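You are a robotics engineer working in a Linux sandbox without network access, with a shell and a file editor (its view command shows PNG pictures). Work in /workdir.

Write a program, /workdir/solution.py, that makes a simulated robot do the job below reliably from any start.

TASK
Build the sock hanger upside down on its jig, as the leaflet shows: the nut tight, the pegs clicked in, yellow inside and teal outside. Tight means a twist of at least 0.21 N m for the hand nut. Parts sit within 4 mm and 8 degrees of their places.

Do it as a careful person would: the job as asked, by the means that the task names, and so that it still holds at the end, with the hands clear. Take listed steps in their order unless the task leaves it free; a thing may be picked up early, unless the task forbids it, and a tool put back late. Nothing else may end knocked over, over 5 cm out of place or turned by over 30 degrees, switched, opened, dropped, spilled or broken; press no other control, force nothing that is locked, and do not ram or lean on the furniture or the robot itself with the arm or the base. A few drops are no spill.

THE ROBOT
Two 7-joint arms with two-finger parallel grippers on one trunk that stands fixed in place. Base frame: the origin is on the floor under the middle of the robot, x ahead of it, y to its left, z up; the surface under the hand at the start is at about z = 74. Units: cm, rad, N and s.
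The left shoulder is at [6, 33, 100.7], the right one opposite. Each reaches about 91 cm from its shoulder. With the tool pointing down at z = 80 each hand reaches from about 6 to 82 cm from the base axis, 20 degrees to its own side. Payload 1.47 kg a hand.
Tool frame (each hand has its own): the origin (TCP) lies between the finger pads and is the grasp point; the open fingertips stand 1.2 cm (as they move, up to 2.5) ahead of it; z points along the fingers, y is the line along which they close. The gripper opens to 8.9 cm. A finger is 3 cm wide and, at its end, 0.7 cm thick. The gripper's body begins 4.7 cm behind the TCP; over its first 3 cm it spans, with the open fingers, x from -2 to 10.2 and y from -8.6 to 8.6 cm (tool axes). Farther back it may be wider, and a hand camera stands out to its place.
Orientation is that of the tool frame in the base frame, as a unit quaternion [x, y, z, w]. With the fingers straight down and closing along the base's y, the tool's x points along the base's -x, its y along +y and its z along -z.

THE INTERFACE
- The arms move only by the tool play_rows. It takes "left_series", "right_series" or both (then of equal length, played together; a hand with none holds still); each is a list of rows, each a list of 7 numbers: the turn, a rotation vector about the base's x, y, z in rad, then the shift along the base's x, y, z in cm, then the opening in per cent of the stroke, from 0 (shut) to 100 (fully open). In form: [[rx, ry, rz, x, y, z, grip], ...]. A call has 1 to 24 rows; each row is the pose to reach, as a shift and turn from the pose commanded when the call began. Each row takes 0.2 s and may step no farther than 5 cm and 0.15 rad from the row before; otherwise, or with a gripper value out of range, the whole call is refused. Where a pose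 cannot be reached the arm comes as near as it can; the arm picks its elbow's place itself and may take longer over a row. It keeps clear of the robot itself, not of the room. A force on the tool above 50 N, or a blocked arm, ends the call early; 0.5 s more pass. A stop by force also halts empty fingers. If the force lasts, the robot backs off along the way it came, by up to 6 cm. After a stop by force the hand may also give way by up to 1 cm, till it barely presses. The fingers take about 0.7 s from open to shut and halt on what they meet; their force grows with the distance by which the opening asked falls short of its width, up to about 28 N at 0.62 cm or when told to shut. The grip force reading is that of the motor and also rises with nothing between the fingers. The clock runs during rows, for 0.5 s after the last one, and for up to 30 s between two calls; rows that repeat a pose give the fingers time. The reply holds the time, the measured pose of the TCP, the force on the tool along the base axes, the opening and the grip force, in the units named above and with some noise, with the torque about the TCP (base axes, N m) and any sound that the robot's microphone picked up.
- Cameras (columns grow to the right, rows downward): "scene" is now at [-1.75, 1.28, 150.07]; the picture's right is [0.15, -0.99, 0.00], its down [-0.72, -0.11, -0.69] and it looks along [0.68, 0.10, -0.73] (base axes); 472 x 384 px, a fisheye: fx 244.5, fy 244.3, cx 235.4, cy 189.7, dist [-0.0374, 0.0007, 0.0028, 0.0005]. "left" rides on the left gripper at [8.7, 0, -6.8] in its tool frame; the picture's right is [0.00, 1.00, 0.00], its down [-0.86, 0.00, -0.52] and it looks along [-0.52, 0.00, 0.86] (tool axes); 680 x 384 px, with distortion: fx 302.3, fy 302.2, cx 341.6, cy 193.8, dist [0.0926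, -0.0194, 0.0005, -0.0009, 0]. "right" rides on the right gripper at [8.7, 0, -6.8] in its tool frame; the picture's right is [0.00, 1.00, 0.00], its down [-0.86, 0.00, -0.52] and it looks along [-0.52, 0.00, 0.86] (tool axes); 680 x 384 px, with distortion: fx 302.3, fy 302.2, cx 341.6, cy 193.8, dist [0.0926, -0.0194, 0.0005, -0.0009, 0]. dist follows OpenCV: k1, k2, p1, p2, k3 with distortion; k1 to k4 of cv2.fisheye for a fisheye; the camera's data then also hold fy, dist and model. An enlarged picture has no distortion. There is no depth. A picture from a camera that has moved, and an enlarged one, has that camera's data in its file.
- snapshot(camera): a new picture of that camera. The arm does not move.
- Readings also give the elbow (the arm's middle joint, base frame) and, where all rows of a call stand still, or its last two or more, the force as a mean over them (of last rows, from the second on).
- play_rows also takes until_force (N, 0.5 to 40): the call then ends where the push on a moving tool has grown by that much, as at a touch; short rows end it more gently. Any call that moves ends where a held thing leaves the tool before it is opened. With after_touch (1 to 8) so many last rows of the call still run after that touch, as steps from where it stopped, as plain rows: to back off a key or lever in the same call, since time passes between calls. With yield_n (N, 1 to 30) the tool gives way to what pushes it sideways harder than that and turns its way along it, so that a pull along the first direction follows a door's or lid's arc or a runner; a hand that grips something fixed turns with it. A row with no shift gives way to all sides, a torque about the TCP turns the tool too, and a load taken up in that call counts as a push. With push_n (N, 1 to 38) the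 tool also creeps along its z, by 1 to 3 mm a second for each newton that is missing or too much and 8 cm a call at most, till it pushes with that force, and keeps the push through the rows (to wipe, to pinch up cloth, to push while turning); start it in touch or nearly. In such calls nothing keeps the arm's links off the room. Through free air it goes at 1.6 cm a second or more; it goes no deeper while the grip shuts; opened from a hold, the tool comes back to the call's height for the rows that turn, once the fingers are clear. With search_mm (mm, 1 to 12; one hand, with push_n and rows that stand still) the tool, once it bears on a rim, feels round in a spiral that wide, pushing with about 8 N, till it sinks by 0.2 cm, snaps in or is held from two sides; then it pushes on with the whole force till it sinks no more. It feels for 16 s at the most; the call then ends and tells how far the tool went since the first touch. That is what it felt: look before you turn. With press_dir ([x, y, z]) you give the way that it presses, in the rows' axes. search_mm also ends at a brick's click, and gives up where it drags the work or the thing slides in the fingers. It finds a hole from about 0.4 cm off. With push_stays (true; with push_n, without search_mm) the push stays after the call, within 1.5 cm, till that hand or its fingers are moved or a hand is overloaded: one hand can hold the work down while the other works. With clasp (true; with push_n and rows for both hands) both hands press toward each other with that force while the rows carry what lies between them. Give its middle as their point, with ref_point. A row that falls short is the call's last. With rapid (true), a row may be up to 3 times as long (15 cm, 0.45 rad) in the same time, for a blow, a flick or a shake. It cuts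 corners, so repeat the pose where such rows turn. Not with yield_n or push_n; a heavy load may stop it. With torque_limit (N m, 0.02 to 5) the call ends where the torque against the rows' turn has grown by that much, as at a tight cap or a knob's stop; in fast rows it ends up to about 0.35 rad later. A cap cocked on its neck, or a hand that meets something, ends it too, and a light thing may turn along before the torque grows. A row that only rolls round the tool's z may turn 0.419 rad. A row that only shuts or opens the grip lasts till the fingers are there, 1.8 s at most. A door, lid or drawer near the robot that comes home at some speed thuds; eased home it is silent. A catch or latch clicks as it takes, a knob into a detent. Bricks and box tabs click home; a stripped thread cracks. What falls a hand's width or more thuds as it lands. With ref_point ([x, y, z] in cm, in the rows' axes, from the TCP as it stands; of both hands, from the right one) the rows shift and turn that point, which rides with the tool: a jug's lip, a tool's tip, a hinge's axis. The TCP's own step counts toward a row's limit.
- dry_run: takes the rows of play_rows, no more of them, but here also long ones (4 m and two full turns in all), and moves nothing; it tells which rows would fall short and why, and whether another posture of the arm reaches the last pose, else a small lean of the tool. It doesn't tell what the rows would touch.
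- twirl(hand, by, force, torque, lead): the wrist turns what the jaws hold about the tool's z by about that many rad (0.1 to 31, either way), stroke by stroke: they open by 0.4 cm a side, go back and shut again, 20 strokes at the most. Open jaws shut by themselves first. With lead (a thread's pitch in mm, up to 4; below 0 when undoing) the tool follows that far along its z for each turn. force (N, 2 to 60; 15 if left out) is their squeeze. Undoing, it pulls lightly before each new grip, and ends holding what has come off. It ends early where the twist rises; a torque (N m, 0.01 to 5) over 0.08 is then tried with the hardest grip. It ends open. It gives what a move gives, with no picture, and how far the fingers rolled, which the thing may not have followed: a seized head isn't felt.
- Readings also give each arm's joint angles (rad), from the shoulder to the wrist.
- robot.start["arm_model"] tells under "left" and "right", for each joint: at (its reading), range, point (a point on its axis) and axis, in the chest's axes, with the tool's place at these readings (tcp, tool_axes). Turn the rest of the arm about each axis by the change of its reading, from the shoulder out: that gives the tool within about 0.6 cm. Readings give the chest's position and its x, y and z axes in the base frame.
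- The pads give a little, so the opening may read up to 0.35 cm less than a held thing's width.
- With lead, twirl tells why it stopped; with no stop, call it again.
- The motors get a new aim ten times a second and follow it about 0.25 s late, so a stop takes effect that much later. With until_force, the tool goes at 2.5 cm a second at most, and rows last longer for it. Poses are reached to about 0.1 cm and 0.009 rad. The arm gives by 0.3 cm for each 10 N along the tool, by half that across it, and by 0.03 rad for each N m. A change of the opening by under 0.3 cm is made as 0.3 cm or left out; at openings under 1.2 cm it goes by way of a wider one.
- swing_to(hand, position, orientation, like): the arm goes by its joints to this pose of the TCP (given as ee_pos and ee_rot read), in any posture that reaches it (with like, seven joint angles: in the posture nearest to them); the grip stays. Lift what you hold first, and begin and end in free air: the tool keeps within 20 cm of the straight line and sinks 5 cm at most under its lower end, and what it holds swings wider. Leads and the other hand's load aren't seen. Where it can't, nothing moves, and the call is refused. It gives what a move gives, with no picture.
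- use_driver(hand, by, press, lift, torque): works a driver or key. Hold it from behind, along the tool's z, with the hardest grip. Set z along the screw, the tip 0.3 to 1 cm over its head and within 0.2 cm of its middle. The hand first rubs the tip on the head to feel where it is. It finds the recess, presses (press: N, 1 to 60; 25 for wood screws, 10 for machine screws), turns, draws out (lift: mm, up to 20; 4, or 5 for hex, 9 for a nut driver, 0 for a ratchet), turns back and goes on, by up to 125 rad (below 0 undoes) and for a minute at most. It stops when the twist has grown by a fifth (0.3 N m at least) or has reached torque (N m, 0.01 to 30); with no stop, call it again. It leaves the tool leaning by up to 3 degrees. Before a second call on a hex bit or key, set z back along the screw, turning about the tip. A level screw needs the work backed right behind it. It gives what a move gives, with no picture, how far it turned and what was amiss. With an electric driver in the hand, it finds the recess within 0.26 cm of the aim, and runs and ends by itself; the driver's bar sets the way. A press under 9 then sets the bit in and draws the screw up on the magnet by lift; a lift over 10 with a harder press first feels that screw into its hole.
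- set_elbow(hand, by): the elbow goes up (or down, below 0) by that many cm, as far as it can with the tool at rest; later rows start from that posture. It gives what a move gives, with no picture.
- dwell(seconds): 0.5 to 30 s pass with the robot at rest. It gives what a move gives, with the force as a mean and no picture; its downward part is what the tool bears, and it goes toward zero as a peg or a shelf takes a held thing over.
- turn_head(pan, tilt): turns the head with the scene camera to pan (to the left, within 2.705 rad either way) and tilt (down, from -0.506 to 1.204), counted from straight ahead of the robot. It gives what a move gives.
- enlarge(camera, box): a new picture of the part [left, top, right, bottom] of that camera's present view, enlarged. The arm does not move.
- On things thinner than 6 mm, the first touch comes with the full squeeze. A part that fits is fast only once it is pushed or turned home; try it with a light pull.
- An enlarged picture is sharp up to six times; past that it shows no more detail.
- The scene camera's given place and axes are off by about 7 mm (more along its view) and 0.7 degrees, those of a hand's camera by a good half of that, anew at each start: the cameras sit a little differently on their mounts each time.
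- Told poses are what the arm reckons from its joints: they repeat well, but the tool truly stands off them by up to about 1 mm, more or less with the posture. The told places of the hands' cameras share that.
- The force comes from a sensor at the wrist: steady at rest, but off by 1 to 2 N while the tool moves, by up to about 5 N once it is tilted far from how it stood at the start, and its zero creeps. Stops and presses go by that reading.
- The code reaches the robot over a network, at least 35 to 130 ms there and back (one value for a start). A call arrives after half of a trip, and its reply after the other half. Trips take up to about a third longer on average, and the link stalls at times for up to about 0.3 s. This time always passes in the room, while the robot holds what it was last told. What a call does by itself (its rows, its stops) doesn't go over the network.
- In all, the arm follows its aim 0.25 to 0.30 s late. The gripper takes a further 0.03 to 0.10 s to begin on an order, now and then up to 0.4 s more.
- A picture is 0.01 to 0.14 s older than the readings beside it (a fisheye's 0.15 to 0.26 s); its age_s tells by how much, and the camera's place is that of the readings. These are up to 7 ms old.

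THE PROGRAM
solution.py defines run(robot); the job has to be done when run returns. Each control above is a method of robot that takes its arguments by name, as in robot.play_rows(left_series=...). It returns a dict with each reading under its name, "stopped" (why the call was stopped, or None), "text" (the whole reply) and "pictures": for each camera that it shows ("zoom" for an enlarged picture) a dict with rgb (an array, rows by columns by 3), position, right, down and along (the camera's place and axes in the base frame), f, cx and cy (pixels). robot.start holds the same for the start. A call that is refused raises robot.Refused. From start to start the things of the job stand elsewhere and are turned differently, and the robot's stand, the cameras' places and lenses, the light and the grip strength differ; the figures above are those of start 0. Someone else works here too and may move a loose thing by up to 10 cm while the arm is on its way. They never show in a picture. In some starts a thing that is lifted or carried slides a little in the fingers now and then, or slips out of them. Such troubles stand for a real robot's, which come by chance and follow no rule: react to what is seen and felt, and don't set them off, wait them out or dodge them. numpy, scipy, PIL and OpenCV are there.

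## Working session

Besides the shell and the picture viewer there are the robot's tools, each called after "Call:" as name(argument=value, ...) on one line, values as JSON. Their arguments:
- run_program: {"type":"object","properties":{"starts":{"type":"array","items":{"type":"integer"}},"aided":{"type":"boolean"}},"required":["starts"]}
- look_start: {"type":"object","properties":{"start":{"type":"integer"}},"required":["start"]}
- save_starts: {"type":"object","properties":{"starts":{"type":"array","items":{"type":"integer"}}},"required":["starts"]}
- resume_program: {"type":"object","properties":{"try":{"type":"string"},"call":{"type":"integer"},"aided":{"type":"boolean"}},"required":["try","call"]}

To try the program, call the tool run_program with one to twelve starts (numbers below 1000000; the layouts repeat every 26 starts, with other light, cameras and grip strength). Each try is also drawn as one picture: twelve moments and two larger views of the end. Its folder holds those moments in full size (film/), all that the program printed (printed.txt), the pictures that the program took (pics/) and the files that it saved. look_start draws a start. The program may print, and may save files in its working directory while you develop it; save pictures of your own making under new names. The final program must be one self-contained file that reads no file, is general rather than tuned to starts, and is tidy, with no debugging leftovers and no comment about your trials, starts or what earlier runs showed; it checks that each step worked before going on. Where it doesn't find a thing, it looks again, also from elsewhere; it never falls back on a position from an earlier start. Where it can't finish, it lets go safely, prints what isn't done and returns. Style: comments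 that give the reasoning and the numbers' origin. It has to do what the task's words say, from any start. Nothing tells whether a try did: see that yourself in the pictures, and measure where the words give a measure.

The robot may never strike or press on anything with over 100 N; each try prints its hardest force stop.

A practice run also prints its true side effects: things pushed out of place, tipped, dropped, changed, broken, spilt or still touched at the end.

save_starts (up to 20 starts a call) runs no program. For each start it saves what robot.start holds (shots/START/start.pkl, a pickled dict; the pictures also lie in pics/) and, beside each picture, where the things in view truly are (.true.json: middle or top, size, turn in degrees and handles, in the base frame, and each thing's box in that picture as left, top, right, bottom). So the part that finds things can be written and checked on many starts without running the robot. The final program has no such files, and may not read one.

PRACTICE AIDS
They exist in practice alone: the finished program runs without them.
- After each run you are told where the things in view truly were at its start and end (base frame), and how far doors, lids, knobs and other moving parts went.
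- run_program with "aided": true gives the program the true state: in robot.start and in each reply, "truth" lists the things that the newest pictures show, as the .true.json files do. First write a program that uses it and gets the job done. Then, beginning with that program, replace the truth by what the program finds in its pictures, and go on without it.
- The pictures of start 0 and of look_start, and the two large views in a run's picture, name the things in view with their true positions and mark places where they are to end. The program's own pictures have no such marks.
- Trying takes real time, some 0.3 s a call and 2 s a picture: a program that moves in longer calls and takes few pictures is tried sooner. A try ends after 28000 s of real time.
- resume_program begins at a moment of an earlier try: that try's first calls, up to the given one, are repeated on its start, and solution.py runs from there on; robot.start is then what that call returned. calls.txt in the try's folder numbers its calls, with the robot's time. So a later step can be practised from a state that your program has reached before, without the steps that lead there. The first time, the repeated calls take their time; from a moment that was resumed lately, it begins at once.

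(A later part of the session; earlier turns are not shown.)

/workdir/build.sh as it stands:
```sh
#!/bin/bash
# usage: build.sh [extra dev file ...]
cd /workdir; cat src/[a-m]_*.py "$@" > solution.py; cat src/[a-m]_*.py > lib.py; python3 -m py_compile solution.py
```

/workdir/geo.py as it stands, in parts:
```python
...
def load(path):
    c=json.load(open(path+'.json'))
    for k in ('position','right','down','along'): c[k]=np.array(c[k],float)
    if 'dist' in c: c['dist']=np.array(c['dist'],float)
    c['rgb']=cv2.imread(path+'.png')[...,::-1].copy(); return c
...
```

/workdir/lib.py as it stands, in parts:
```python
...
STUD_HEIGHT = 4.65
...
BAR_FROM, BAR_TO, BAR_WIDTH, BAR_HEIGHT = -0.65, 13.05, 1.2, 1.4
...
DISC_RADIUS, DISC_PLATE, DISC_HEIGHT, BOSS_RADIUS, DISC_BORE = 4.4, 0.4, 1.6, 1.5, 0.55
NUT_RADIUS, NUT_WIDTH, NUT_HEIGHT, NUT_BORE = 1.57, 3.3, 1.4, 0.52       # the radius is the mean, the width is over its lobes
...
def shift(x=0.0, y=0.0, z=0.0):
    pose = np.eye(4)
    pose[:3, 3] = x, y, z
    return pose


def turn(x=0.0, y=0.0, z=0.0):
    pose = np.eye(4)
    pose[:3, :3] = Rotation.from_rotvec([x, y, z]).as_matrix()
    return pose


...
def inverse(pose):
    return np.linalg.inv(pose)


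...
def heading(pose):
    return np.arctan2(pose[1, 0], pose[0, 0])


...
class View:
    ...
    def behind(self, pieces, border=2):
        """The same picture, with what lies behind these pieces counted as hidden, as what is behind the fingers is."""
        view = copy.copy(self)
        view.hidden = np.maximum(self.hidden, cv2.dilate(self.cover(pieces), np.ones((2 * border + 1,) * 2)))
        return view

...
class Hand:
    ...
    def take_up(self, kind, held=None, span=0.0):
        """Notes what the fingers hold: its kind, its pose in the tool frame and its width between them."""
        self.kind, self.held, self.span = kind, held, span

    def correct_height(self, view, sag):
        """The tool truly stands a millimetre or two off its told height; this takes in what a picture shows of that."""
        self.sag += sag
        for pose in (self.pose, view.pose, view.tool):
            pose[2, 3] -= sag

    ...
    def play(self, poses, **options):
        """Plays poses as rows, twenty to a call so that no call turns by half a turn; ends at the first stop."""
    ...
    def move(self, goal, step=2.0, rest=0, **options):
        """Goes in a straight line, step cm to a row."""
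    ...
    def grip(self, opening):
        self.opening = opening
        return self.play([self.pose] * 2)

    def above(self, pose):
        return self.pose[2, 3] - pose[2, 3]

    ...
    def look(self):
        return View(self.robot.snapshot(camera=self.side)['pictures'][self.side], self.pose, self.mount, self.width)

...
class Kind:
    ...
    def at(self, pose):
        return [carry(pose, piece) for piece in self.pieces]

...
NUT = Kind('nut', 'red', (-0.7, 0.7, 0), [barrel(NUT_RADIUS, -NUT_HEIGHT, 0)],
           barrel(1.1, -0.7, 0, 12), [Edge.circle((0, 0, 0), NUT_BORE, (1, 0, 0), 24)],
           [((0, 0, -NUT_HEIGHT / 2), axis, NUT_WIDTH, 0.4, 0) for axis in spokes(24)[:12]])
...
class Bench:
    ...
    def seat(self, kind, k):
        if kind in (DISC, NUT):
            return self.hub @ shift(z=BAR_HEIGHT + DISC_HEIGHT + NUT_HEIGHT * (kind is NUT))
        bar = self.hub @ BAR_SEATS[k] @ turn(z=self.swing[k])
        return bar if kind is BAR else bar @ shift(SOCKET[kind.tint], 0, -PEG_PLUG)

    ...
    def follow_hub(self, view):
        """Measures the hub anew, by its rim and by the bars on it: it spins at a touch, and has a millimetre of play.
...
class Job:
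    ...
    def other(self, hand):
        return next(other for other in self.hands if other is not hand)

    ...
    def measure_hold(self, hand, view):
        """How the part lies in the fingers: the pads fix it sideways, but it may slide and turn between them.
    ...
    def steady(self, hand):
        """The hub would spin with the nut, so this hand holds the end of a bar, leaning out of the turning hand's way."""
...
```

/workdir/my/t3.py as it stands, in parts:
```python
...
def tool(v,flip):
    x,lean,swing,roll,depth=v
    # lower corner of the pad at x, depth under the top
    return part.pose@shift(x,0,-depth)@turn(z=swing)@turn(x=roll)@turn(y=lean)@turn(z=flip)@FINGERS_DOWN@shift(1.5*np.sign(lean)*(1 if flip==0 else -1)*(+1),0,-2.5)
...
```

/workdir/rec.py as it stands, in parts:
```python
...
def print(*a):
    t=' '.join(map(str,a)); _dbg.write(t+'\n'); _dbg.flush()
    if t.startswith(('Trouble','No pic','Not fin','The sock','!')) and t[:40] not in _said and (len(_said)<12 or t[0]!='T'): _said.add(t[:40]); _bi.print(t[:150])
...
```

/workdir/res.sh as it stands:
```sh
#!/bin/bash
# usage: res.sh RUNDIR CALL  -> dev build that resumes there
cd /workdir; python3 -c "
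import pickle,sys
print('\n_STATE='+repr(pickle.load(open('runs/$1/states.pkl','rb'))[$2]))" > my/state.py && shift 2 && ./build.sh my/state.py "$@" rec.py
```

View /workdir/runs/041_start212/film.png

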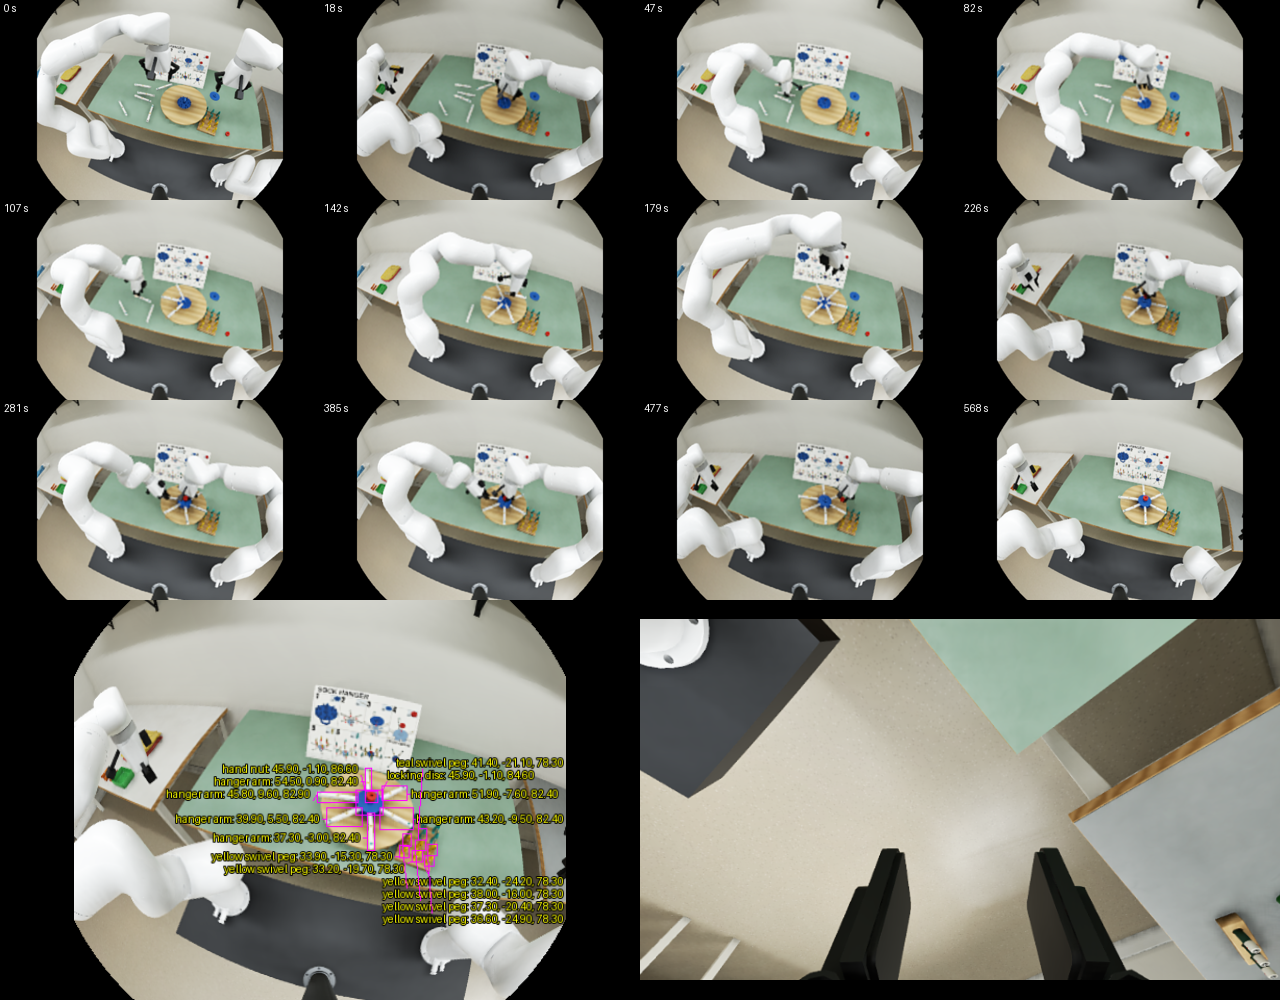

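```bash
cd /workdir; cat my/xn.py my/xn1.py; for r in runs/035* runs/036* runs/037* runs/038* runs/039*; do echo == $r; head -c 1500 $r/dbg.txt; done
```

```text
STEP=%s; SEED=%s
def _sd(self,hand,goal,target):
    rng=np.random.default_rng(SEED); other=self.other(hand); back,turning=self.steady(other); other.grip(2.9)
    def T(name): return next(((np.array(t['centre']),t['yaw'],t.get('tilt')) for t in hand.reply.get('truth',[]) if name in t['name']),None)
    for c in range(50):
        off=rng.uniform(-.13,.13,2); g=shift(*off)@goal@turn(*rng.uniform(-.008,.008,2),rng.uniform(-.3,.3))
        hand.move(shift(z=2.15+rng.uniform(-.1,.1))@g,step=1.0)
        n0=T('nut')[0]-hand.pose[:3,3]
        hand.feel(shift(z=0.7)@g,3,step=STEP)
        n1=T('nut')[0]-hand.pose[:3,3]; d=T('disc')
        print(c,off.round(2),'%%.2f'%%(hand.pose[2,3]-goal[2,3]),hand.force,(n1-n0).round(1),d)
        if d[0][2]>84.15 or np.linalg.norm(n1-n0)>0.4: print('! glitch',c,off.round(2),(n1-n0).round(1),d); break
        other.grip(0); p=hand.pose
        for k in range(1,4):
            hand.play([shift(z=0.1*j/3)@p@turn(z=-1.1*(k-1)-1.1*j/3) for j in (1,2,3)]+[shift(z=0.5)@p@turn(z=-1.1*k)]); d=T('disc')
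            print('   undo',k,hand.force,d,T('nut'))
            if d[0][2]<84.05: break
            hand.move(p@turn(z=-1.1*k))
        else: print('! no release',c); break
        hand.move(shift(z=1)@hand.pose); other.grip(2.9)
    print('! cycles',c); raise SystemExit
Job.set_down=_sd
STEP=0.23; SEED=1
def _sd(self,hand,goal,target):
    rng=np.random.default_rng(SEED); other=self.other(hand); back,turning=self.steady(other); other.grip(2.9)
    def T(name): return next(((np.array(t['centre']),t['yaw'],t.get('tilt')) for t in hand.reply.get('truth',[]) if name in t['name']),None)
    for c in range(50):
        off=rng.uniform(-.13,.13,2); g=shift(*off)@goal@turn(*rng.uniform(-.008,.008,2),rng.uniform(-.3,.3))
        hand.move(shift(z=2.15+rng.uniform(-.1,.1))@g,step=1.0)
        n0=T('nut')[0]-hand.pose[:3,3]
        hand.feel(shift(z=0.7)@g,3,step=STEP)
        n1=T('nut')[0]-hand.pose[:3,3]; d=T('disc')
        print(c,off.round(2),'%.2f'%(hand.pose[2,3]-goal[2,3]),hand.force,(n1-n0).round(1),d)
        if d[0][2]>84.15 or np.linalg.norm(n1-n0)>0.4: print('! glitch',c,off.round(2),(n1-n0).round(1),d); break
        other.grip(0); p=hand.pose
        for k in range(1,4):
            hand.play([shift(z=0.1*j/3)@p@turn(z=-1.1*(k-1)-1.1*j/3) for j in (1,2,3)]+[shift(z=0.5)@p@turn(z=-1.1*k)]); d=T('disc')
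            print('   undo',k,hand.force,d,T('nut'))
            if d[0][2]<84.05: break
            hand.move(p@turn(z=-1.1*k))
        else: print('! no release',c); break
        hand.move(shift(z=1)@hand.pose); other.grip(2.9)
    print('! cycles',c); raise SystemExit
Job.set_down=_sd
== runs/035_start210
== runs/036_start210
== runs/037_start210
0 [0.   0.14] 88.75 [-0.3, -0.9, -0.2] [-0.  -0.1  0. ] (array([61.1,  4.2, 83.9]), -163.0, 0)
   undo 0 [0.0, -0.4, -1.8] (array([61. ,  4.2, 84.5]), -126.0, 2) (array([61. ,  4.2, 87. ]), 18.0, 1)
   undo 1 [-0.1, -0.2, -2.0] (array([61.1,  4.1, 84.5]), -86.0, 1) (array([61.1,  4.1, 87.1]), 57.0, 0)
   undo 2 [0.1, -0.1, -2.2] (array([61. ,  4.1, 84.5]), -46.0, 2) (array([61. ,  4.1, 87.1]), 98.0, 1)
   undo 3 [-0.3, -2.5, -2.8] (array([60.9,  4.1, 84.4]), -6.0, 1) (array([61. ,  4.1, 87. ]), 138.0, 0)
== runs/038_start210
0 [0.   0.14] 91.03 [0.2, -0.4, -0.2] [-0.   0.   1.3] (array([61. ,  4. , 83.9]), -166.0, 0)
== runs/039_start210
@ 154 nut cpu 0
pick nut right [ 68.95 -40.29  74.7 ] -0.0 lean 0.00 open 5.0 cost 0.0 seat 0 t 275.0
 hold [-0.08  0.    0.09] [ 0.     0.026 -0.   ] [1. 1.] True 3.25
 hold2 [0.01 0.   0.02] [-0.     0.003 -0.   ] [1. 1.]
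 aim [0.02 0.05 0.01] [-0.001  0.003  0.003] hub [60.99  4.01] 30.1 sag -0.01
0 [0.   0.12] 1.37 [ 0.9 -0.6 -0.5] [ 0.1 -0.1 -0. ] (array([60.9,  4.1, 84. ]), -165.0, 1)
   undo 1 [ 0.  -0.1 -0.8] (array([61. ,  4.1, 83.9]), -170.0, 0) (array([61.1,  4.2, 86.9]), -7.0, 1)
1 [ 0.09 -0.02] 1.45 [-0.3  0.  -0.1] [-0.1 -0.  -0. ] (array([61.1,  4. , 84. ]), -175.0, 1)
   undo 1 [ 0.2  0.1 -1.1] (array([61.1,  4. , 83.9]), -174.0, 0) (array([61.1,  4.2, 87.2]), -83.0, 0)
2 [-0.04  0.07] 1.49 [-0.3 -0.5  0. ] [ 0.  0. -0.] (array([61. ,  4.1, 83.9]), -174.0, 1)
   undo 1 [ 0.   0.2 -0.8] (array([61.1,  4.1, 83.9]), -175.0, 0) (array([61. ,  4.5, 87.2]), -122.0, 1)
3 [-0.08 -0.06] 1.58 [ 0.2 -0.3 -1.8] [-0.   0.  -0.1] (array([61.1,  4. , 84. ]), -176.0, 1)
   undo 1 [ 0.2  0.4 -0.8] (array([61.2,  4. , 84. ]), -175.0, 1) (array([61.1,  4.3, 87.1]), 167.0, 1)
4 [0.12 0.06] 2.04 [-0.6 -0.3 -0.4] [-0.1 -0.   0. ] (array([61.1,  4. , 83.9]), -175.0, 0)
   undo 1 [-0.3  0.1 -0.7] (array([61.2,  4. , 83.9]), -176.0, 0) (array([61.3,  4.4, 87.4]), 178.0, 1)
5 [ 0.  -0.1] 1.84 [-0.7 -0.1  0.1] [-0.2  0.  -0. ] (array([61.1,  4.1, 83.9]), -175.0, 0)
   undo 1 [-0.3 -0.1 -0.3] (array([61.1,  4.1, 83.9]), -175.0, 0) (array([61.2,  4.1, 87.2]), 161.0, 5)
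6 [-0.12  0.01] 1.8head: cannot open 'runs/035_start210/dbg.txt' for reading: No such file or directory
head: cannot open 'runs/036_start210/dbg.txt' for reading: No such file or directory
```

```bash
cd /workdir; cat > my/nd.py <<'E'
import sys,pickle,glob,re,numpy as np
from scipy.spatial.transform import Rotation as R
for run in sorted(sum((glob.glob('runs/'+p+'*') for p in sys.argv[1:]),[])):
    try: L=pickle.load(open(run+'/log.pkl','rb'))
    except Exception: continue
    def truth(i,step,key):
        while 0<=i<len(L):
            T=[t for t in L[i][2].get('truth',[]) if key in t['name']]
            if T and L[i][0]=='snapshot': return T[0]
            i+=step
    for i,(n,k,r) in enumerate(L):
        if n!='play_rows' or k.get('until_force')!=3: continue
        s='left' if 'left_series' in k else 'right'
        if not 3.0<r[s+'_grip_width']<3.6 or not 87.5<r[s+'_ee_pos'][2]<90: continue
        p=L[i-1][2]
        n0,n1,d0,d1=truth(i,-1,'nut'),truth(i,1,'nut'),truth(i,-1,'disc'),truth(i,1,'disc')
        f=lambda t:(t['centre'],t['yaw'],t['tilt']) if t else None
        print(run[5:],i,len(k[s+'_series']),'z %.2f'%r[s+'_ee_pos'][2],'w',p[s+'_grip_width'],r[s+'_grip_width'],'F',r[s+'_contact_force'],'nut',f(n0),f(n1),'disc',d0 and d0['yaw'],f(d1),(r['stopped'] or '')[11:17])
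    del L
E
python3 my/nd.py 027 033 034 041
```

```text
027_start107 146 9 z 88.56 w 3.32 3.32 F [0.8, 1.3, 0.5] nut ([40.9, -6.0, 89.1], 148.0, 1) ([40.9, -6.0, 85.4], 142.0, 0) disc -175.0 ([41.0, -6.0, 83.9], -180.0, 0) row 6 
027_start110 136 10 z 88.61 w 3.28 3.28 F [0.0, 0.2, 0.3] nut ([51.0, -6.1, 88.9], -121.0, 0) ([50.9, -6.0, 85.4], -124.0, 0) disc 174.0 ([51.0, -5.9, 83.9], 173.0, 0) row 7 
027_start117 237 10 z 88.79 w 3.32 3.32 F [0.9, 0.6, -0.5] nut ([61.1, -1.1, 89.0], 166.0, 0) ([60.9, -1.1, 85.4], 160.0, 0) disc -132.0 ([61.0, -1.0, 83.9], -134.0, 0) row 6 
027_start118 171 10 z 88.57 w 3.16 3.16 F [0.3, 0.7, 0.3] nut ([60.9, -11.0, 89.1], -59.0, 0) ([60.9, -10.9, 85.4], -64.0, 0) disc 131.0 ([61.0, -10.9, 83.9], 122.0, 0) row 6 
027_start119 159 10 z 88.67 w 3.28 3.28 F [0.4, 0.1, 0.6] nut ([46.1, -11.0, 89.0], 121.0, 0) ([46.0, -11.1, 85.4], 113.0, 0) disc 133.0 ([46.0, -11.0, 83.9], 130.0, 0) row 7 
027_start122 166 10 z 88.68 w 3.24 3.2 F [0.2, 0.3, 0.9] nut ([61.0, 3.9, 89.0], -167.0, 0) ([60.9, 3.9, 85.4], -174.0, 0) disc 30.0 ([61.0, 3.9, 83.9], 28.0, 0) row 7 
027_start123 163 10 z 88.72 w 3.28 3.28 F [-0.4, 0.4, 0.5] nut ([61.0, -6.1, 88.9], 116.0, 1) ([60.9, -6.0, 85.4], 109.0, 0) disc -78.0 ([61.0, -6.0, 83.9], -80.0, 0) row 6 
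027_start124 153 9 z 88.67 w 3.33 3.33 F [-0.4, -0.2, 0.2] nut ([61.1, 4.0, 88.9], -10.0, 0) ([61.0, 4.0, 85.4], -13.0, 0) disc 85.0 ([61.1, 4.0, 83.9], 84.0, 0) row 6 
027_start127 155 10 z 88.66 w 3.19 3.19 F [0.0, -0.8, 0.6] nut ([45.9, 18.9, 88.9], -133.0, 0) ([46.1, 19.0, 85.4], -138.0, 0) disc -157.0 ([46.0, 19.0, 83.9], -160.0, 0) row 6 
027_start128 156 10 z 88.63 w 3.29 3.29 F [0.2, 0.8, 0.9] nut ([56.0, 3.9, 88.8], -121.0, 0) ([55.9, 4.0, 85.4], -121.0, 0) disc 28.0 ([56.0, 4.0, 83.9], 27.0, 0) row 6 
033_start130 182 10 z 88.69 w 3.27 3.27 F [0.1, 0.3, 0.1] nut ([51.1, -1.1, 89.0], -84.0, 0) ([50.9, -1.0, 85.4], -87.0, 0) disc 86.0 ([50.9, -1.0, 83.9], 88.0, 0) row 6 
033_start131 214 9 z 88.79 w 3.23 3.2 F [-0.5, 0.2, 0.8] nut ([46.2, -1.0, 89.0], -44.0, 0) ([46.0, -0.9, 85.4], -43.0, 0) disc 141.0 ([46.1, -0.9, 83.9], 140.0, 0) row 5 
033_start133 293 9 z 88.64 w 3.26 3.26 F [-1.2, -0.4, 0.2] nut ([41.1, -6.1, 89.0], 148.0, 0) ([40.9, -6.1, 85.4], 142.0, 0) disc 173.0 ([40.9, -6.1, 83.9], 172.0, 0) row 6 
033_start137 243 10 z 88.72 w 3.29 3.25 F [-0.8, -0.1, 0.2] nut ([61.0, -6.1, 88.9], 87.0, 1) ([60.9, -6.1, 85.4], 78.0, 0) disc 180.0 ([61.0, -6.1, 83.9], 178.0, 0) row 6 
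033_start139 348 10 z 88.73 w 3.16 3.16 F [0.4, 0.0, 1.0] nut ([46.0, 38.9, 88.9], -114.0, 179) ([46.1, 39.0, 85.4], -121.0, 180) disc 68.0 ([46.1, 39.0, 83.9], 65.0, 0) row 6 
033_start140 159 10 z 88.68 w 3.2 3.2 F [-0.3, 0.3, 0.1] nut ([46.2, 4.0, 88.9], 74.0, 0) ([45.9, 4.0, 85.4], 70.0, 0) disc -153.0 ([46.0, 4.0, 83.9], -156.0, 0) row 6 
033_start141 235 10 z 88.75 w 3.19 3.19 F [1.0, 0.6, 0.2] nut ([50.9, -1.0, 89.0], 159.0, 0) ([50.9, -1.0, 85.4], 153.0, 0) disc 149.0 ([51.0, -1.0, 83.9], 152.0, 0) row 6 
033_start146 171 10 z 88.70 w 3.25 3.25 F [0.2, 0.1, 0.8] nut ([50.9, -6.1, 89.0], 21.0, 0) ([50.9, -6.0, 85.4], 15.0, 0) disc 94.0 ([50.9, -6.1, 83.9], 92.0, 0) row 6 
033_start147 244 10 z 88.61 w 3.24 3.24 F [0.0, 0.2, 0.3] nut ([50.8, 9.0, 89.1], 21.0, 179) ([50.9, 8.9, 85.4], 15.0, 180) disc -44.0 ([51.0, 9.0, 83.9], -47.0, 0) row 6 
033_start151 260 10 z 88.53 w 3.26 3.26 F [-0.4, 0.0, 0.5] nut ([61.2, -11.3, 89.0], -63.0, 0) ([60.9, -11.0, 85.4], -65.0, 0) disc 79.0 ([61.0, -11.0, 83.9], 80.0, 0) row 6 
033_start152 191 10 z 88.71 w 3.2 3.2 F [0.5, -0.8, 0.9] nut ([46.1, -10.9, 89.0], 19.0, 180) ([45.9, -11.0, 85.4], 14.0, 180) disc -11.0 ([45.9, -11.1, 83.9], -15.0, 0) row 6 
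034_start200 181 10 z 88.68 w 3.33 3.33 F [0.5, 0.4, 0.7] nut ([61.0, 3.9, 89.0], -168.0, 0) ([61.0, 4.0, 85.4], -172.0, 0) disc 30.0 ([61.1, 4.1, 83.9], 25.0, 0) row 6 
034_start201 162 10 z 88.76 w 3.29 3.29 F [-0.4, -0.5, -0.5] nut ([61.0, -5.9, 89.0], 116.0, 1) ([61.0, -6.1, 85.4], 111.0, 0) disc -81.0 ([61.1, -6.1, 83.9], -84.0, 0) row 7 
034_start202 151 9 z 88.77 w 3.23 3.23 F [-0.6, 0.4, 0.3] nut ([61.1, 4.0, 89.0], 46.0, 0) ([60.9, 4.0, 85.4], 42.0, 0) disc 84.0 ([61.0, 4.1, 83.9], 81.0, 0) row 7 
034_start203 152 10 z 88.75 w 3.27 3.27 F [-0.2, 0.1, 0.1] nut ([61.0, -11.0, 88.9], -54.0, 0) ([61.0, -10.9, 85.4], -59.0, 0) disc 80.0 ([61.0, -11.0, 83.9], 79.0, 0) row 6 
034_start204 138 10 z 88.66 w 3.2 3.2 F [0.0, -0.2, -0.1] nut ([46.1, -11.0, 88.9], -136.0, 0) ([45.9, -11.0, 85.4], -138.0, 0) disc -9.0 ([46.0, -11.0, 83.9], -7.0, 0) row 6 
034_start205 153 10 z 88.70 w 3.2 3.15 F [-0.2, 0.3, 0.8] nut ([46.2, 19.0, 88.9], -164.0, 1) ([46.0, 19.1, 85.4], -167.0, 0) disc -158.0 ([46.1, 19.1, 83.9], -161.0, 0) row 6 
034_start206 148 10 z 88.76 w 3.28 3.28 F [0.4, -0.3, 0.0] nut ([55.9, 3.9, 88.9], -121.0, 0) ([55.9, 4.1, 85.4], -123.0, 0) disc 29.0 ([56.0, 4.0, 83.9], 34.0, 0) row 6 
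034_start207 143 10 z 88.68 w 3.28 3.28 F [-0.1, 0.5, 0.6] nut ([46.0, 4.1, 89.0], -158.0, 0) ([45.9, 4.1, 85.4], -161.0, 0) disc 25.0 ([46.0, 4.1, 83.9], 22.0, 0) row 6 
034_start208 132 10 z 88.76 w 3.29 3.29 F [0.4, 0.1, 0.5] nut ([51.1, -1.1, 88.9], -84.0, 0) ([51.0, -1.1, 85.4], -90.0, 0) disc 82.0 ([51.0, -1.1, 83.9], 81.0, 0) row 7 
034_start209 140 10 z 88.64 w 3.25 3.25 F [0.2, 0.3, 0.4] nut ([45.9, -1.2, 88.8], -74.0, 0) ([45.9, -1.0, 85.4], -81.0, 0) disc 141.0 ([46.0, -1.0, 83.9], 136.0, 0) row 6 
034_start210 164 10 z 89.05 w 3.15 3.15 F [-3.3, -0.3, 1.2] nut ([60.9, 4.0, 88.9], -16.0, 0) ([62.7, 3.6, 89.9], -19.0, 11) disc -166.0 ([62.5, 3.7, 88.4], -172.0, 11) row 4 
034_start211 142 10 z 88.79 w 3.32 3.32 F [-0.2, 0.0, 0.3] nut ([41.1, -6.1, 88.9], 148.0, 0) ([40.9, -6.0, 85.4], 144.0, 0) disc -175.0 ([41.0, -6.0, 83.9], -178.0, 0) row 6 
041_start202 153 20 z 88.80 w 3.19 3.19 F [-0.6, -0.1, 0.2] nut ([61.0, 3.9, 89.0], 52.0, 0) ([61.0, 4.1, 86.6], 54.0, 0) disc 87.0 ([61.0, 4.1, 83.9], 87.0, 0) row 11
041_start203 152 20 z 88.70 w 3.27 3.27 F [0.3, 0.1, 0.6] nut ([60.9, -11.0, 89.1], -55.0, 0) ([61.0, -11.0, 86.6], -55.0, 0) disc 80.0 ([61.0, -10.9, 83.9], 80.0, 0) row 14
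041_start204 136 20 z 88.70 w 3.2 3.2 F [-0.2, 0.0, -0.1] nut ([46.0, -11.0, 88.9], -138.0, 0) ([46.1, -11.0, 86.6], -137.0, 0) disc -11.0 ([46.2, -11.0, 83.9], -11.0, 0) row 13
041_start210 161 20 z 88.74 w 3.15 3.15 F [0.2, 0.0, -0.3] nut ([60.9, 4.1, 89.0], -14.0, 0) ([61.0, 4.0, 86.6], -14.0, 0) disc -167.0 ([61.0, 3.9, 83.9], -166.0, 0) row 11
041_start212 138 20 z 88.83 w 3.24 3.36 F [0.4, -0.5, -1.0] nut ([46.0, -1.1, 89.0], -86.0, 1) ([45.9, -0.6, 87.0], -88.0, 5) disc 47.0 ([45.9, -0.5, 85.3], 40.0, 11) row 10
041_start212 336 20 z 88.64 w 3.24 3.2 F [0.2, -0.5, 0.9] nut ([45.9, -1.2, 89.0], 176.0, 1) ([45.9, -1.1, 86.6], -179.0, 0) disc 41.0 ([45.9, -1.1, 84.6], 43.0, 6) row 14
041_start213 167 20 z 88.68 w 3.32 3.32 F [-0.9, -0.6, 0.9] nut ([61.0, -1.0, 89.0], 171.0, 1) ([61.1, -1.0, 86.6], 171.0, 0) disc -14.0 ([61.1, -1.0, 83.9], -14.0, 0) row 11
041_start214 167 20 z 88.70 w 3.26 3.26 F [0.0, -0.3, -0.2] nut ([51.1, -6.1, 88.9], -121.0, 1) ([51.0, -6.0, 86.6], -121.0, 0) disc 174.0 ([51.0, -6.0, 83.9], 174.0, 0) row 11
041_start215 151 20 z 88.79 w 3.31 3.31 F [0.4, 0.1, 0.3] nut ([60.9, -6.1, 88.9], 86.0, 0) ([60.9, -6.0, 86.6], 87.0, 0) disc -159.0 ([60.9, -6.1, 83.9], -160.0, 0) row 13
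041_start216 172 20 z 88.57 w 3.24 3.24 F [0.3, -0.2, 0.4] nut ([61.1, -5.9, 89.0], 100.0, 1) ([60.9, -5.9, 86.6], 100.0, 0) disc 29.0 ([61.0, -5.9, 83.9], 29.0, 0) row 14
041_start217 154 20 z 88.69 w 3.33 3.33 F [0.0, 0.0, 1.2] nut ([46.0, 39.1, 88.9], 25.0, 0) ([46.0, 39.1, 86.6], 24.0, 0) disc 67.0 ([46.0, 39.1, 83.9], 67.0, 0) row 12
041_start218 139 20 z 88.76 w 3.2 3.2 F [-0.4, -0.4, 0.5] nut ([46.0, 4.0, 88.9], 74.0, 0) ([46.0, 4.0, 86.6], 74.0, 0) disc -154.0 ([46.0, 4.0, 83.9], -154.0, 0) row 10
041_start219 151 20 z 88.73 w 3.2 3.2 F [-0.2, 0.1, -0.5] nut ([51.0, -1.0, 89.0], 159.0, 0) ([51.0, -1.0, 86.6], 159.0, 0) disc 149.0 ([51.0, -1.1, 83.9], 148.0, 0) row 10
```

```bash
cd /workdir; grep -v undo runs/039_start210/dbg.txt | cut -c1-150 | tail -40; python3 - <<'E'
import pickle,numpy as np
for run,rg in (('041_start212',range(136,146)),('034_start210',range(162,168))):
    L=pickle.load(open(f'runs/{run}/log.pkl','rb'))
    for i in rg:
        n,k,r=L[i]
        T=[t for t in r.get('truth',[]) if 'nut' in t['name'] or 'disc' in t['name'] or 'hub' in t['name'] or 'arm' in t['name']]
        print(i,n,r.get('right_ee_pos'),r.get('right_contact_force'),r.get('right_ft_torque'),r.get('heard'),[(t['name'][:6],t['centre'],t['yaw'],t.get('tilt')) for t in T if t.get('tilt') or 'arm' not in t['name']])
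E
```

```text
11 [-0.07  0.04] 1.99 [-0.2 -0.4  0.1] [-0.1  0.1 -0.1] (array([61.1,  4.1, 84. ]), -175.0, 1)
12 [ 0.1  -0.02] 2.27 [-0.2 -0.1  0.4] [0.1 0.  0. ] (array([61. ,  4.1, 83.9]), 177.0, 0)
13 [0.08 0.1 ] 2.24 [-0.6  0.3  0.6] [0. 0. 0.] (array([61. ,  4.1, 83.9]), 177.0, 0)
14 [ 0.09 -0.11] 2.26 [-0.5  0.   0.9] [0. 0. 0.] (array([61. ,  4.1, 83.9]), 177.0, 0)
15 [ 0.05 -0.08] 2.26 [-0.2 -0.3  0.7] [ 0.1 -0.   0. ] (array([61. ,  4.1, 83.9]), 177.0, 0)
16 [-0.1   0.03] 2.24 [-0.3  0.1  0.8] [0. 0. 0.] (array([61. ,  4.1, 83.9]), 177.0, 0)
17 [0.1  0.03] 2.26 [-0.4  0.1  0.8] [ 0.  -0.1  0. ] (array([61. ,  4.1, 83.9]), 177.0, 0)
18 [ 0.13 -0.07] 2.26 [-0.4  0.1  1. ] [0. 0. 0.] (array([61.1,  4.1, 83.9]), 177.0, 0)
19 [ 0.05 -0.1 ] 2.26 [-0.4 -0.3  0.7] [0. 0. 0.] (array([61.1,  4.1, 83.9]), 177.0, 0)
20 [0.02 0.09] 2.26 [-0.4  0.2  1. ] [0. 0. 0.] (array([61.1,  4.1, 83.9]), 177.0, 0)
21 [-0.1  -0.08] 2.27 [-0.6  0.1  0.8] [-0.  0.  0.] (array([61.1,  4.1, 83.9]), 177.0, 0)
22 [0.12 0.07] 2.25 [-0.5  0.1  0.5] [-0.1  0.   0.1] (array([61.1,  4.1, 83.9]), 177.0, 0)
23 [0.05 0.  ] 2.26 [-0.8 -0.1  1. ] [0. 0. 0.] (array([61.1,  4.1, 83.9]), 177.0, 0)
24 [0.   0.07] 2.25 [-0.6  0.   1.4] [0. 0. 0.] (array([61.1,  4.1, 83.9]), 177.0, 0)
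25 [ 0.12 -0.03] 2.26 [-0.7 -0.1  0.9] [0. 0. 0.] (array([61.1,  4.1, 83.9]), 177.0, 0)
26 [-0.08 -0.03] 2.26 [-0.7  0.1  0.9] [ 0. -0.  0.] (array([61.1,  4.1, 83.9]), 177.0, 0)
27 [0.03 0.05] 2.26 [-0.6  0.2  0.6] [ 0.  -0.1  0. ] (array([61.1,  4.1, 83.9]), 177.0, 0)
28 [-0.08  0.13] 2.26 [-0.5  0.   1.1] [ 0. -0.  0.] (array([61.1,  4.1, 83.9]), 177.0, 0)
29 [-0.03  0.  ] 2.24 [-0.7  0.1  0.8] [0. 0. 0.] (array([61.1,  4.1, 83.9]), 177.0, 0)
30 [ 0.06 -0.01] 2.26 [-0.4  0.7  0.9] [-0.1 -0.1 -0. ] (array([61. ,  4.1, 83.9]), 177.0, 0)
31 [ 0.13 -0.06] 2.26 [-0.4 -0.1  1. ] [ 0.1 -0.   0. ] (array([61.1,  4.1, 83.9]), 177.0, 0)
32 [-0.04  0.07] 2.25 [-0.5  0.2  1.2] [0. 0. 0.] (array([61.1,  4.1, 83.9]), 177.0, 0)
33 [-0.1  -0.07] 2.25 [-0.3  0.   1. ] [0. 0. 0.] (array([61.1,  4.1, 83.9]), 177.0, 0)
34 [0.09 0.06] 2.27 [-0.6  0.1  0.4] [-0. -0.  0.] (array([61.1,  4.1, 83.9]), 177.0, 0)
35 [-0.11  0.12] 2.25 [-0.3 -0.2  1.2] [ 0. -0.  0.] (array([61.1,  4.1, 83.9]), 177.0, 0)
36 [-0.12 -0.08] 2.25 [-0.5  0.   0.7] [ 0.1 -0.   0. ] (array([61.1,  4.1, 83.9]), 177.0, 0)
37 [-0.09  0.  ] 2.25 [-0.5 -0.1  0.9] [0. 0. 0.] (array([61.1,  4.1, 83.9]), 177.0, 0)
38 [-0.12 -0.08] 2.24 [-0.5  0.   0.8] [-0.  0.  0.] (array([61.1,  4.1, 83.9]), 177.0, 0)
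39 [0.12 0.08] 2.27 [-0.6 -0.1  1.4] [0. 0. 0.] (array([61.1,  4.1, 83.9]), 177.0, 0)
40 [-0.1  -0.04] 2.26 [-0.5  0.1  1.2] [-0.   0.1  0. ] (array([61.1,  4.1, 83.9]), 177.0, 0)
41 [-0.06 -0.1 ] 2.22 [-0.5  0.1  1. ] [0. 0. 0.] (array([61.1,  4.1, 83.9]), 177.0, 0)
42 [-0.02  0.05] 2.26 [0.  0.3 0.8] [0. 0. 0.] (array([61.1,  4.1, 83.9]), 177.0, 0)
43 [-0.07 -0.02] 2.25 [-0.6 -0.1  1.1] [0. 0. 0.] (array([61.1,  4.1, 83.9]), 177.0, 0)
44 [ 0.08 -0.11] 2.26 [-0.2  0.2  1.3] [0. 0. 0.] (array([61.1,  4.1, 83.9]), 177.0, 0)
45 [-0.1  -0.03] 2.25 [-0.7 -0.1  1.3] [0. 0. 0.] (array([61.1,  4.1, 83.9]), 177.0, 0)
46 [0.11 0.03] 2.26 [-0.4  0.   1.3] [ 0. -0.  0.] (array([61.1,  4.1, 83.9]), 177.0, 0)
47 [0.03 0.03] 2.25 [-0.4 -0.1  0.7] [-0.  0.  0.] (array([61.1,  4.1, 83.9]), 177.0, 0)
48 [0.04 0.05] 2.29 [-0.3  0.   0.9] [-0.  0.  0.] (array([61.1,  4.1, 83.9]), 177.0, 0)
49 [0.04 0.12] 2.27 [-0.6 -0.2  1.3] [-0. -0.  0.] (array([61.1,  4.1, 83.9]), 177.0, 0)
! cycles 49
136 snapshot None None None None [('lockin', [46.0, -1.1, 83.9], 47.0, 0), ('hand n', [46.0, -1.1, 89.0], -86.0, 1)]
137 play_rows [45.83, -1.13, 89.67] [0.0, -0.4, 0.2] [0.06, -0.02, -0.01] None [('lockin', [46.0, -1.1, 83.9], 47.0, 0), ('hand n', [45.9, -1.1, 87.5], -86.0, 0)]
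138 play_rows [45.82, -1.2, 88.83] [0.4, -0.5, -1.0] [0.03, -0.07, -0.02] None [('hanger', [52.8, -5.4, 82.9], -36.0, 8), ('hanger', [44.8, -9.0, 82.7], -95.0, 4), ('hanger', [38.6, 5.2, 83.0], 142.0, 6), ('hanger', [37.5, -3.6, 82.7], -158.0, 5), ('hanger', [46.1, 9.0, 83.5], 89.0, 12), ('hanger', [53.6, 3.6, 83.3], 27.0, 8), ('lockin', [45.5, -0.5, 85.7], 40.0, 13), ('hand n', [45.4, -0.7, 87.4], -88.0, 7)]
139 play_rows [45.9, -1.05, 88.91] [-0.1, -0.4, 0.4] [0.05, -0.04, -0.01] None [('hanger', [53.0, -5.4, 82.5], -36.0, 1), ('hanger', [44.9, -9.0, 82.5], -96.0, 2), ('hanger', [38.7, 5.0, 82.9], 143.0, 3), ('hanger', [37.7, -3.7, 82.6], -159.0, 5), ('hanger', [46.3, 9.1, 83.3], 90.0, 9), ('hanger', [53.8, 3.6, 82.7], 27.0, 5), ('lockin', [45.9, -0.5, 85.3], 40.0, 11), ('hand n', [45.9, -0.6, 87.0], -88.0, 5)]
140 play_rows [45.93, -1.05, 94.92] [-0.2, -0.4, 0.1] [0.05, -0.05, -0.01] None [('hanger', [53.0, -5.4, 82.5], -36.0, 1), ('hanger', [44.9, -9.0, 82.5], -96.0, 2), ('hanger', [38.7, 5.0, 82.9], 143.0, 3), ('hanger', [37.7, -3.7, 82.6], -159.0, 5), ('hanger', [46.3, 9.1, 83.3], 90.0, 9), ('hanger', [53.8, 3.6, 82.7], 27.0, 5), ('lockin', [45.9, -0.5, 85.3], 40.0, 11), ('hand n', [45.9, -0.6, 87.0], -88.0, 5)]
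141 snapshot None None None None [('hanger', [53.0, -5.4, 82.5], -36.0, 1), ('hanger', [44.9, -9.0, 82.5], -96.0, 2), ('hanger', [38.7, 5.0, 82.9], 143.0, 3), ('hanger', [37.7, -3.7, 82.6], -159.0, 5), ('hanger', [46.3, 9.1, 83.3], 90.0, 9), ('hanger', [53.8, 3.6, 82.7], 27.0, 5), ('lockin', [45.9, -0.5, 85.3], 40.0, 11), ('hand n', [45.9, -0.6, 87.0], -88.0, 5)]
142 play_rows [45.89, -1.1, 94.89] [0.0, -0.4, 0.0] [0.06, -0.01, -0.01] None [('hanger', [53.0, -5.4, 82.5], -36.0, 1), ('hanger', [44.9, -9.0, 82.5], -96.0, 2), ('hanger', [38.7, 5.0, 82.9], 143.0, 3), ('hanger', [37.7, -3.7, 82.6], -159.0, 5), ('hanger', [46.3, 9.1, 83.3], 90.0, 9), ('hanger', [53.8, 3.6, 82.7], 27.0, 5), ('lockin', [45.9, -0.5, 85.3], 40.0, 11), ('hand n', [45.9, -0.6, 87.0], -88.0, 5)]
143 play_rows [45.89, -1.09, 94.89] [-0.1, -0.3, 0.2] [0.05, -0.03, -0.01] None [('hanger', [53.0, -5.4, 82.5], -36.0, 1), ('hanger', [44.9, -9.0, 82.5], -96.0, 2), ('hanger', [38.7, 5.0, 82.9], 143.0, 3), ('hanger', [37.7, -3.7, 82.6], -159.0, 5), ('hanger', [46.3, 9.1, 83.3], 90.0, 9), ('hanger', [53.8, 3.6, 82.7], 27.0, 5), ('lockin', [45.9, -0.5, 85.3], 40.0, 11), ('hand n', [45.9, -0.6, 87.0], -88.0, 5)]
144 play_rows [45.89, -1.09, 94.89] [-0.1, -0.3, 0.3] [0.04, -0.03, 0.0] None [('hanger', [53.0, -5.4, 82.6], -37.0, 3), ('hanger', [45.0, -9.1, 82.5], -96.0, 2), ('hanger', [38.6, 4.9, 82.8], 143.0, 4), ('hanger', [37.8, -4.1, 82.6], -155.0, 5), ('hanger', [46.0, 9.2, 83.3], 90.0, 9), ('hanger', [53.7, 3.7, 82.7], 27.0, 5), ('lockin', [45.8, -0.4, 85.3], 43.0, 10), ('hand n', [45.9, -0.6, 87.0], -86.0, 4)]
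145 play_rows [45.76, -1.2, 88.78] [-0.1, -0.5, 0.2] [0.06, -0.03, 0.0] None [('hanger', [53.0, -5.4, 82.6], -37.0, 3), ('hanger', [45.0, -9.1, 82.5], -96.0, 2), ('hanger', [38.6, 4.9, 82.8], 143.0, 4), ('hanger', [37.8, -4.1, 82.6], -155.0, 5), ('hanger', [46.0, 9.2, 83.3], 90.0, 9), ('hanger', [53.7, 3.7, 82.7], 27.0, 5), ('lockin', [45.9, -0.5, 85.3], 43.0, 10), ('hand n', [45.9, -0.6, 87.0], -86.0, 5)]
162 snapshot None None None None [('lockin', [61.0, 4.0, 83.9], -166.0, 0), ('hand n', [60.9, 4.0, 88.9], -16.0, 0), ('hanger', [61.0, 4.0, 80.7], -89.0, 0)]
163 play_rows [60.93, 3.99, 89.58] [0.1, 0.2, -0.3] [-0.03, 0.0, -0.01] None [('lockin', [61.0, 4.0, 83.9], -166.0, 0), ('hand n', [60.9, 4.1, 87.4], -16.0, 0), ('hanger', [61.0, 4.0, 80.7], -89.0, 0)]
164 play_rows [60.75, 4.13, 89.05] [-3.3, -0.3, 1.2] [-0.03, 0.07, -0.04] None [('hanger', [62.4, 12.7, 83.4], 86.0, 12), ('hanger', [69.8, 7.4, 82.9], 23.0, 8), ('hanger', [54.5, 8.9, 83.8], 145.0, 12), ('hanger', [53.8, 0.1, 83.7], -155.0, 11), ('hanger', [60.9, -5.0, 83.2], -97.0, 12), ('hanger', [70.1, 0.9, 83.3], -13.0, 9), ('lockin', [62.3, 3.8, 86.2], -173.0, 9), ('hand n', [62.5, 3.7, 87.9], -19.0, 11), ('hanger', [61.4, 3.9, 82.1], -94.0, 11)]
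165 play_rows [61.03, 3.83, 91.02] [-0.2, 0.1, -2.5] [0.02, 0.04, 0.0] None [('hanger', [62.7, 12.4, 85.1], 86.0, 14), ('hanger', [69.9, 7.3, 84.0], 24.0, 15), ('hanger', [54.8, 8.6, 85.1], 145.0, 21), ('hanger', [54.2, -0.3, 84.9], -156.0, 22), ('hanger', [61.1, -5.2, 85.0], -97.0, 14), ('hanger', [70.3, 0.7, 84.9], -12.0, 14), ('lockin', [62.6, 3.5, 88.3], -172.0, 11), ('hand n', [62.8, 3.4, 89.8], -19.0, 11), ('hanger', [61.7, 3.6, 84.0], -94.0, 11)]
166 play_rows [60.95, 4.03, 91.11] [0.1, 0.0, -2.4] [0.02, 0.0, -0.01] None [('hanger', [62.6, 12.6, 85.2], 86.0, 14), ('hanger', [69.8, 7.4, 84.0], 24.0, 16), ('hanger', [54.8, 8.8, 85.2], 145.0, 21), ('hanger', [54.1, -0.1, 85.0], -155.0, 23), ('hanger', [61.1, -5.0, 85.1], -97.0, 14), ('hanger', [70.3, 0.9, 85.0], -12.0, 14), ('lockin', [62.5, 3.7, 88.4], -172.0, 11), ('hand n', [62.7, 3.6, 89.9], -19.0, 11), ('hanger', [61.6, 3.8, 84.1], -94.0, 11)]
167 snapshot None None None None [('hanger', [62.6, 12.6, 85.2], 86.0, 14), ('hanger', [69.8, 7.4, 84.0], 24.0, 16), ('hanger', [54.8, 8.8, 85.2], 145.0, 21), ('hanger', [54.1, -0.1, 84.9], -155.0, 23), ('hanger', [61.1, -5.0, 85.1], -97.0, 14), ('hanger', [70.3, 0.9, 85.0], -12.0, 14), ('lockin', [62.5, 3.7, 88.4], -172.0, 11), ('hand n', [62.7, 3.6, 89.9], -19.0, 11), ('hanger', [61.6, 3.8, 84.1], -94.0, 11)]
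```

```bash
cd /workdir; cat > my/xn2.py <<'E'

def _sd(self,hand,goal,target):
    rng=np.random.default_rng(1); other=self.other(hand); back,turning=self.steady(other); other.grip(2.9); bench=self.bench
    def T(name): return next(((t['centre'],t['yaw'],t.get('tilt')) for t in hand.reply.get('truth',[]) if name in t['name']),None)
    free=STUD_HEIGHT-BAR_HEIGHT-DISC_HEIGHT; held0=hand.held
    for c in range(40):
        view=hand.look(); self.measure_hold(hand,view); view=view.behind(NUT.at(view.tool@hand.held)); hand.correct_height(view,bench.follow_hub(view))
        goal=shift(*bench.seat(NUT,0)[:3,3])@turn(z=heading(target.pose))@inverse(hand.held)
        if c<3:
            for h in np.arange(0.4,-0.6,-0.07):
                hand.move(shift(z=free+h)@goal,step=0.5,rest=3); print('  h %.2f'%(hand.above(goal)-free),hand.force,T('nut'),T('disc'))
                if abs(hand.force[2])>1.2: break
            hand.move(shift(z=1.25)@goal,step=0.2); h=0; off=np.zeros(2)
        else:
            a=rng.uniform(0,6.3); off=np.array([np.cos(a),np.sin(a)])*rng.uniform(0,0.1+0.006*c); h=rng.uniform(0.05,0.3)
            hand.move(shift(*off,free+h)@goal,step=0.6,rest=2)
        n0=T('nut'); f0=hand.force
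        hand.grip(NUT_WIDTH+0.5)
        print('c',c,'off %.2f h %.2f'%(np.hypot(*off),h),f0,n0,'->',T('nut'),T('disc'))
        n=T('nut')
        if n[0][2]<85.5 or n[2]>25 or T('disc')[0][2]>84.1: print('! lost',c); break
        hand.grip(NUT_WIDTH+1.2)
        p=shift(*bench.seat(NUT,0)[:3,3])@shift(z=1.2)@turn(z=heading(target.pose))@inverse(held0)
        hand.move(p); hand.grip(0); other.grip(0); hand.take_up(NUT,held0,NUT_WIDTH)
        hand.play([shift(z=0.03*j)@p@turn(z=-0.35*j) for j in range(1,5)]); q=hand.pose
        hand.move(shift(z=0.7)@q,step=0.2,rest=3)
        if hand.force[2]<-1.3: print('! still caught',hand.force,T('nut'),T('disc')); break
        hand.move(shift(z=2.4)@q); other.grip(2.9); hand.move(shift(z=2.4)@p,rest=1)
    print('! cycles',c); raise SystemExit
Job.set_down=_sd
E
./res.sh 041_start212 126 my/xn2.py
```

```text
(no output)
```

Call:
resume_program(try="041_start212", call=126, aided=true)

```text
start 212: the program ran to its end; ended at 776 s after 329 calls; force stops 0; side effects: sd arm on the floor; picture: runs/042_start212/film.png
truly, at the start (base frame, cm): hanger arm middle [36.1, 19.5, 74.7], turned 1.0 degrees; hanger arm middle [34.7, 39.6, 74.7], turned -132.0 degrees; hanger arm middle [58.0, 33.0, 74.7], turned 92.0 degrees; hanger arm middle [46.4, 28.6, 74.7], turned -99.0 degrees; hanger arm middle [50.8, 27.6, 74.7], turned 91.0 degrees; hanger arm middle [61.6, 16.1, 74.7], turned 130.0 degrees; locking disc middle [64.3, -24.9, 74.8], turned 17.0 degrees; hand nut middle [33.5, -35.8, 74.7], turned -116.0 degrees; yellow swivel peg middle [33.9, -15.3, 78.3], turned -99.0 degrees; yellow swivel peg middle [33.2, -19.7, 78.3], turned -99.0 degrees; yellow swivel peg middle [32.4, -24.2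, 78.3], turned -99.0 degrees; yellow swivel peg middle [38.0, -16.0, 78.3], turned -99.0 degrees; yellow swivel peg middle [37.3, -20.4, 78.3], turned -99.0 degrees; yellow swivel peg middle [36.6, -24.9, 78.3], turned -99.0 degrees; teal swivel peg middle [42.2, -16.7, 78.3], turned -99.0 degrees; teal swivel peg middle [41.4, -21.1, 78.3], turned -99.0 degrees
truly, at the end (base frame, cm): 
Trouble: the robot refused a move: row 1 steps farther than a row can; nothing moved
Trouble: the hanger could not be held
Trouble: the nut was not taken: the fingers met something on their way
Not finished: the nut was not taken: the fingers met something on their way. Still to be fitted: 1 x nut, 6 x yellow peg, 6 x teal peg
```

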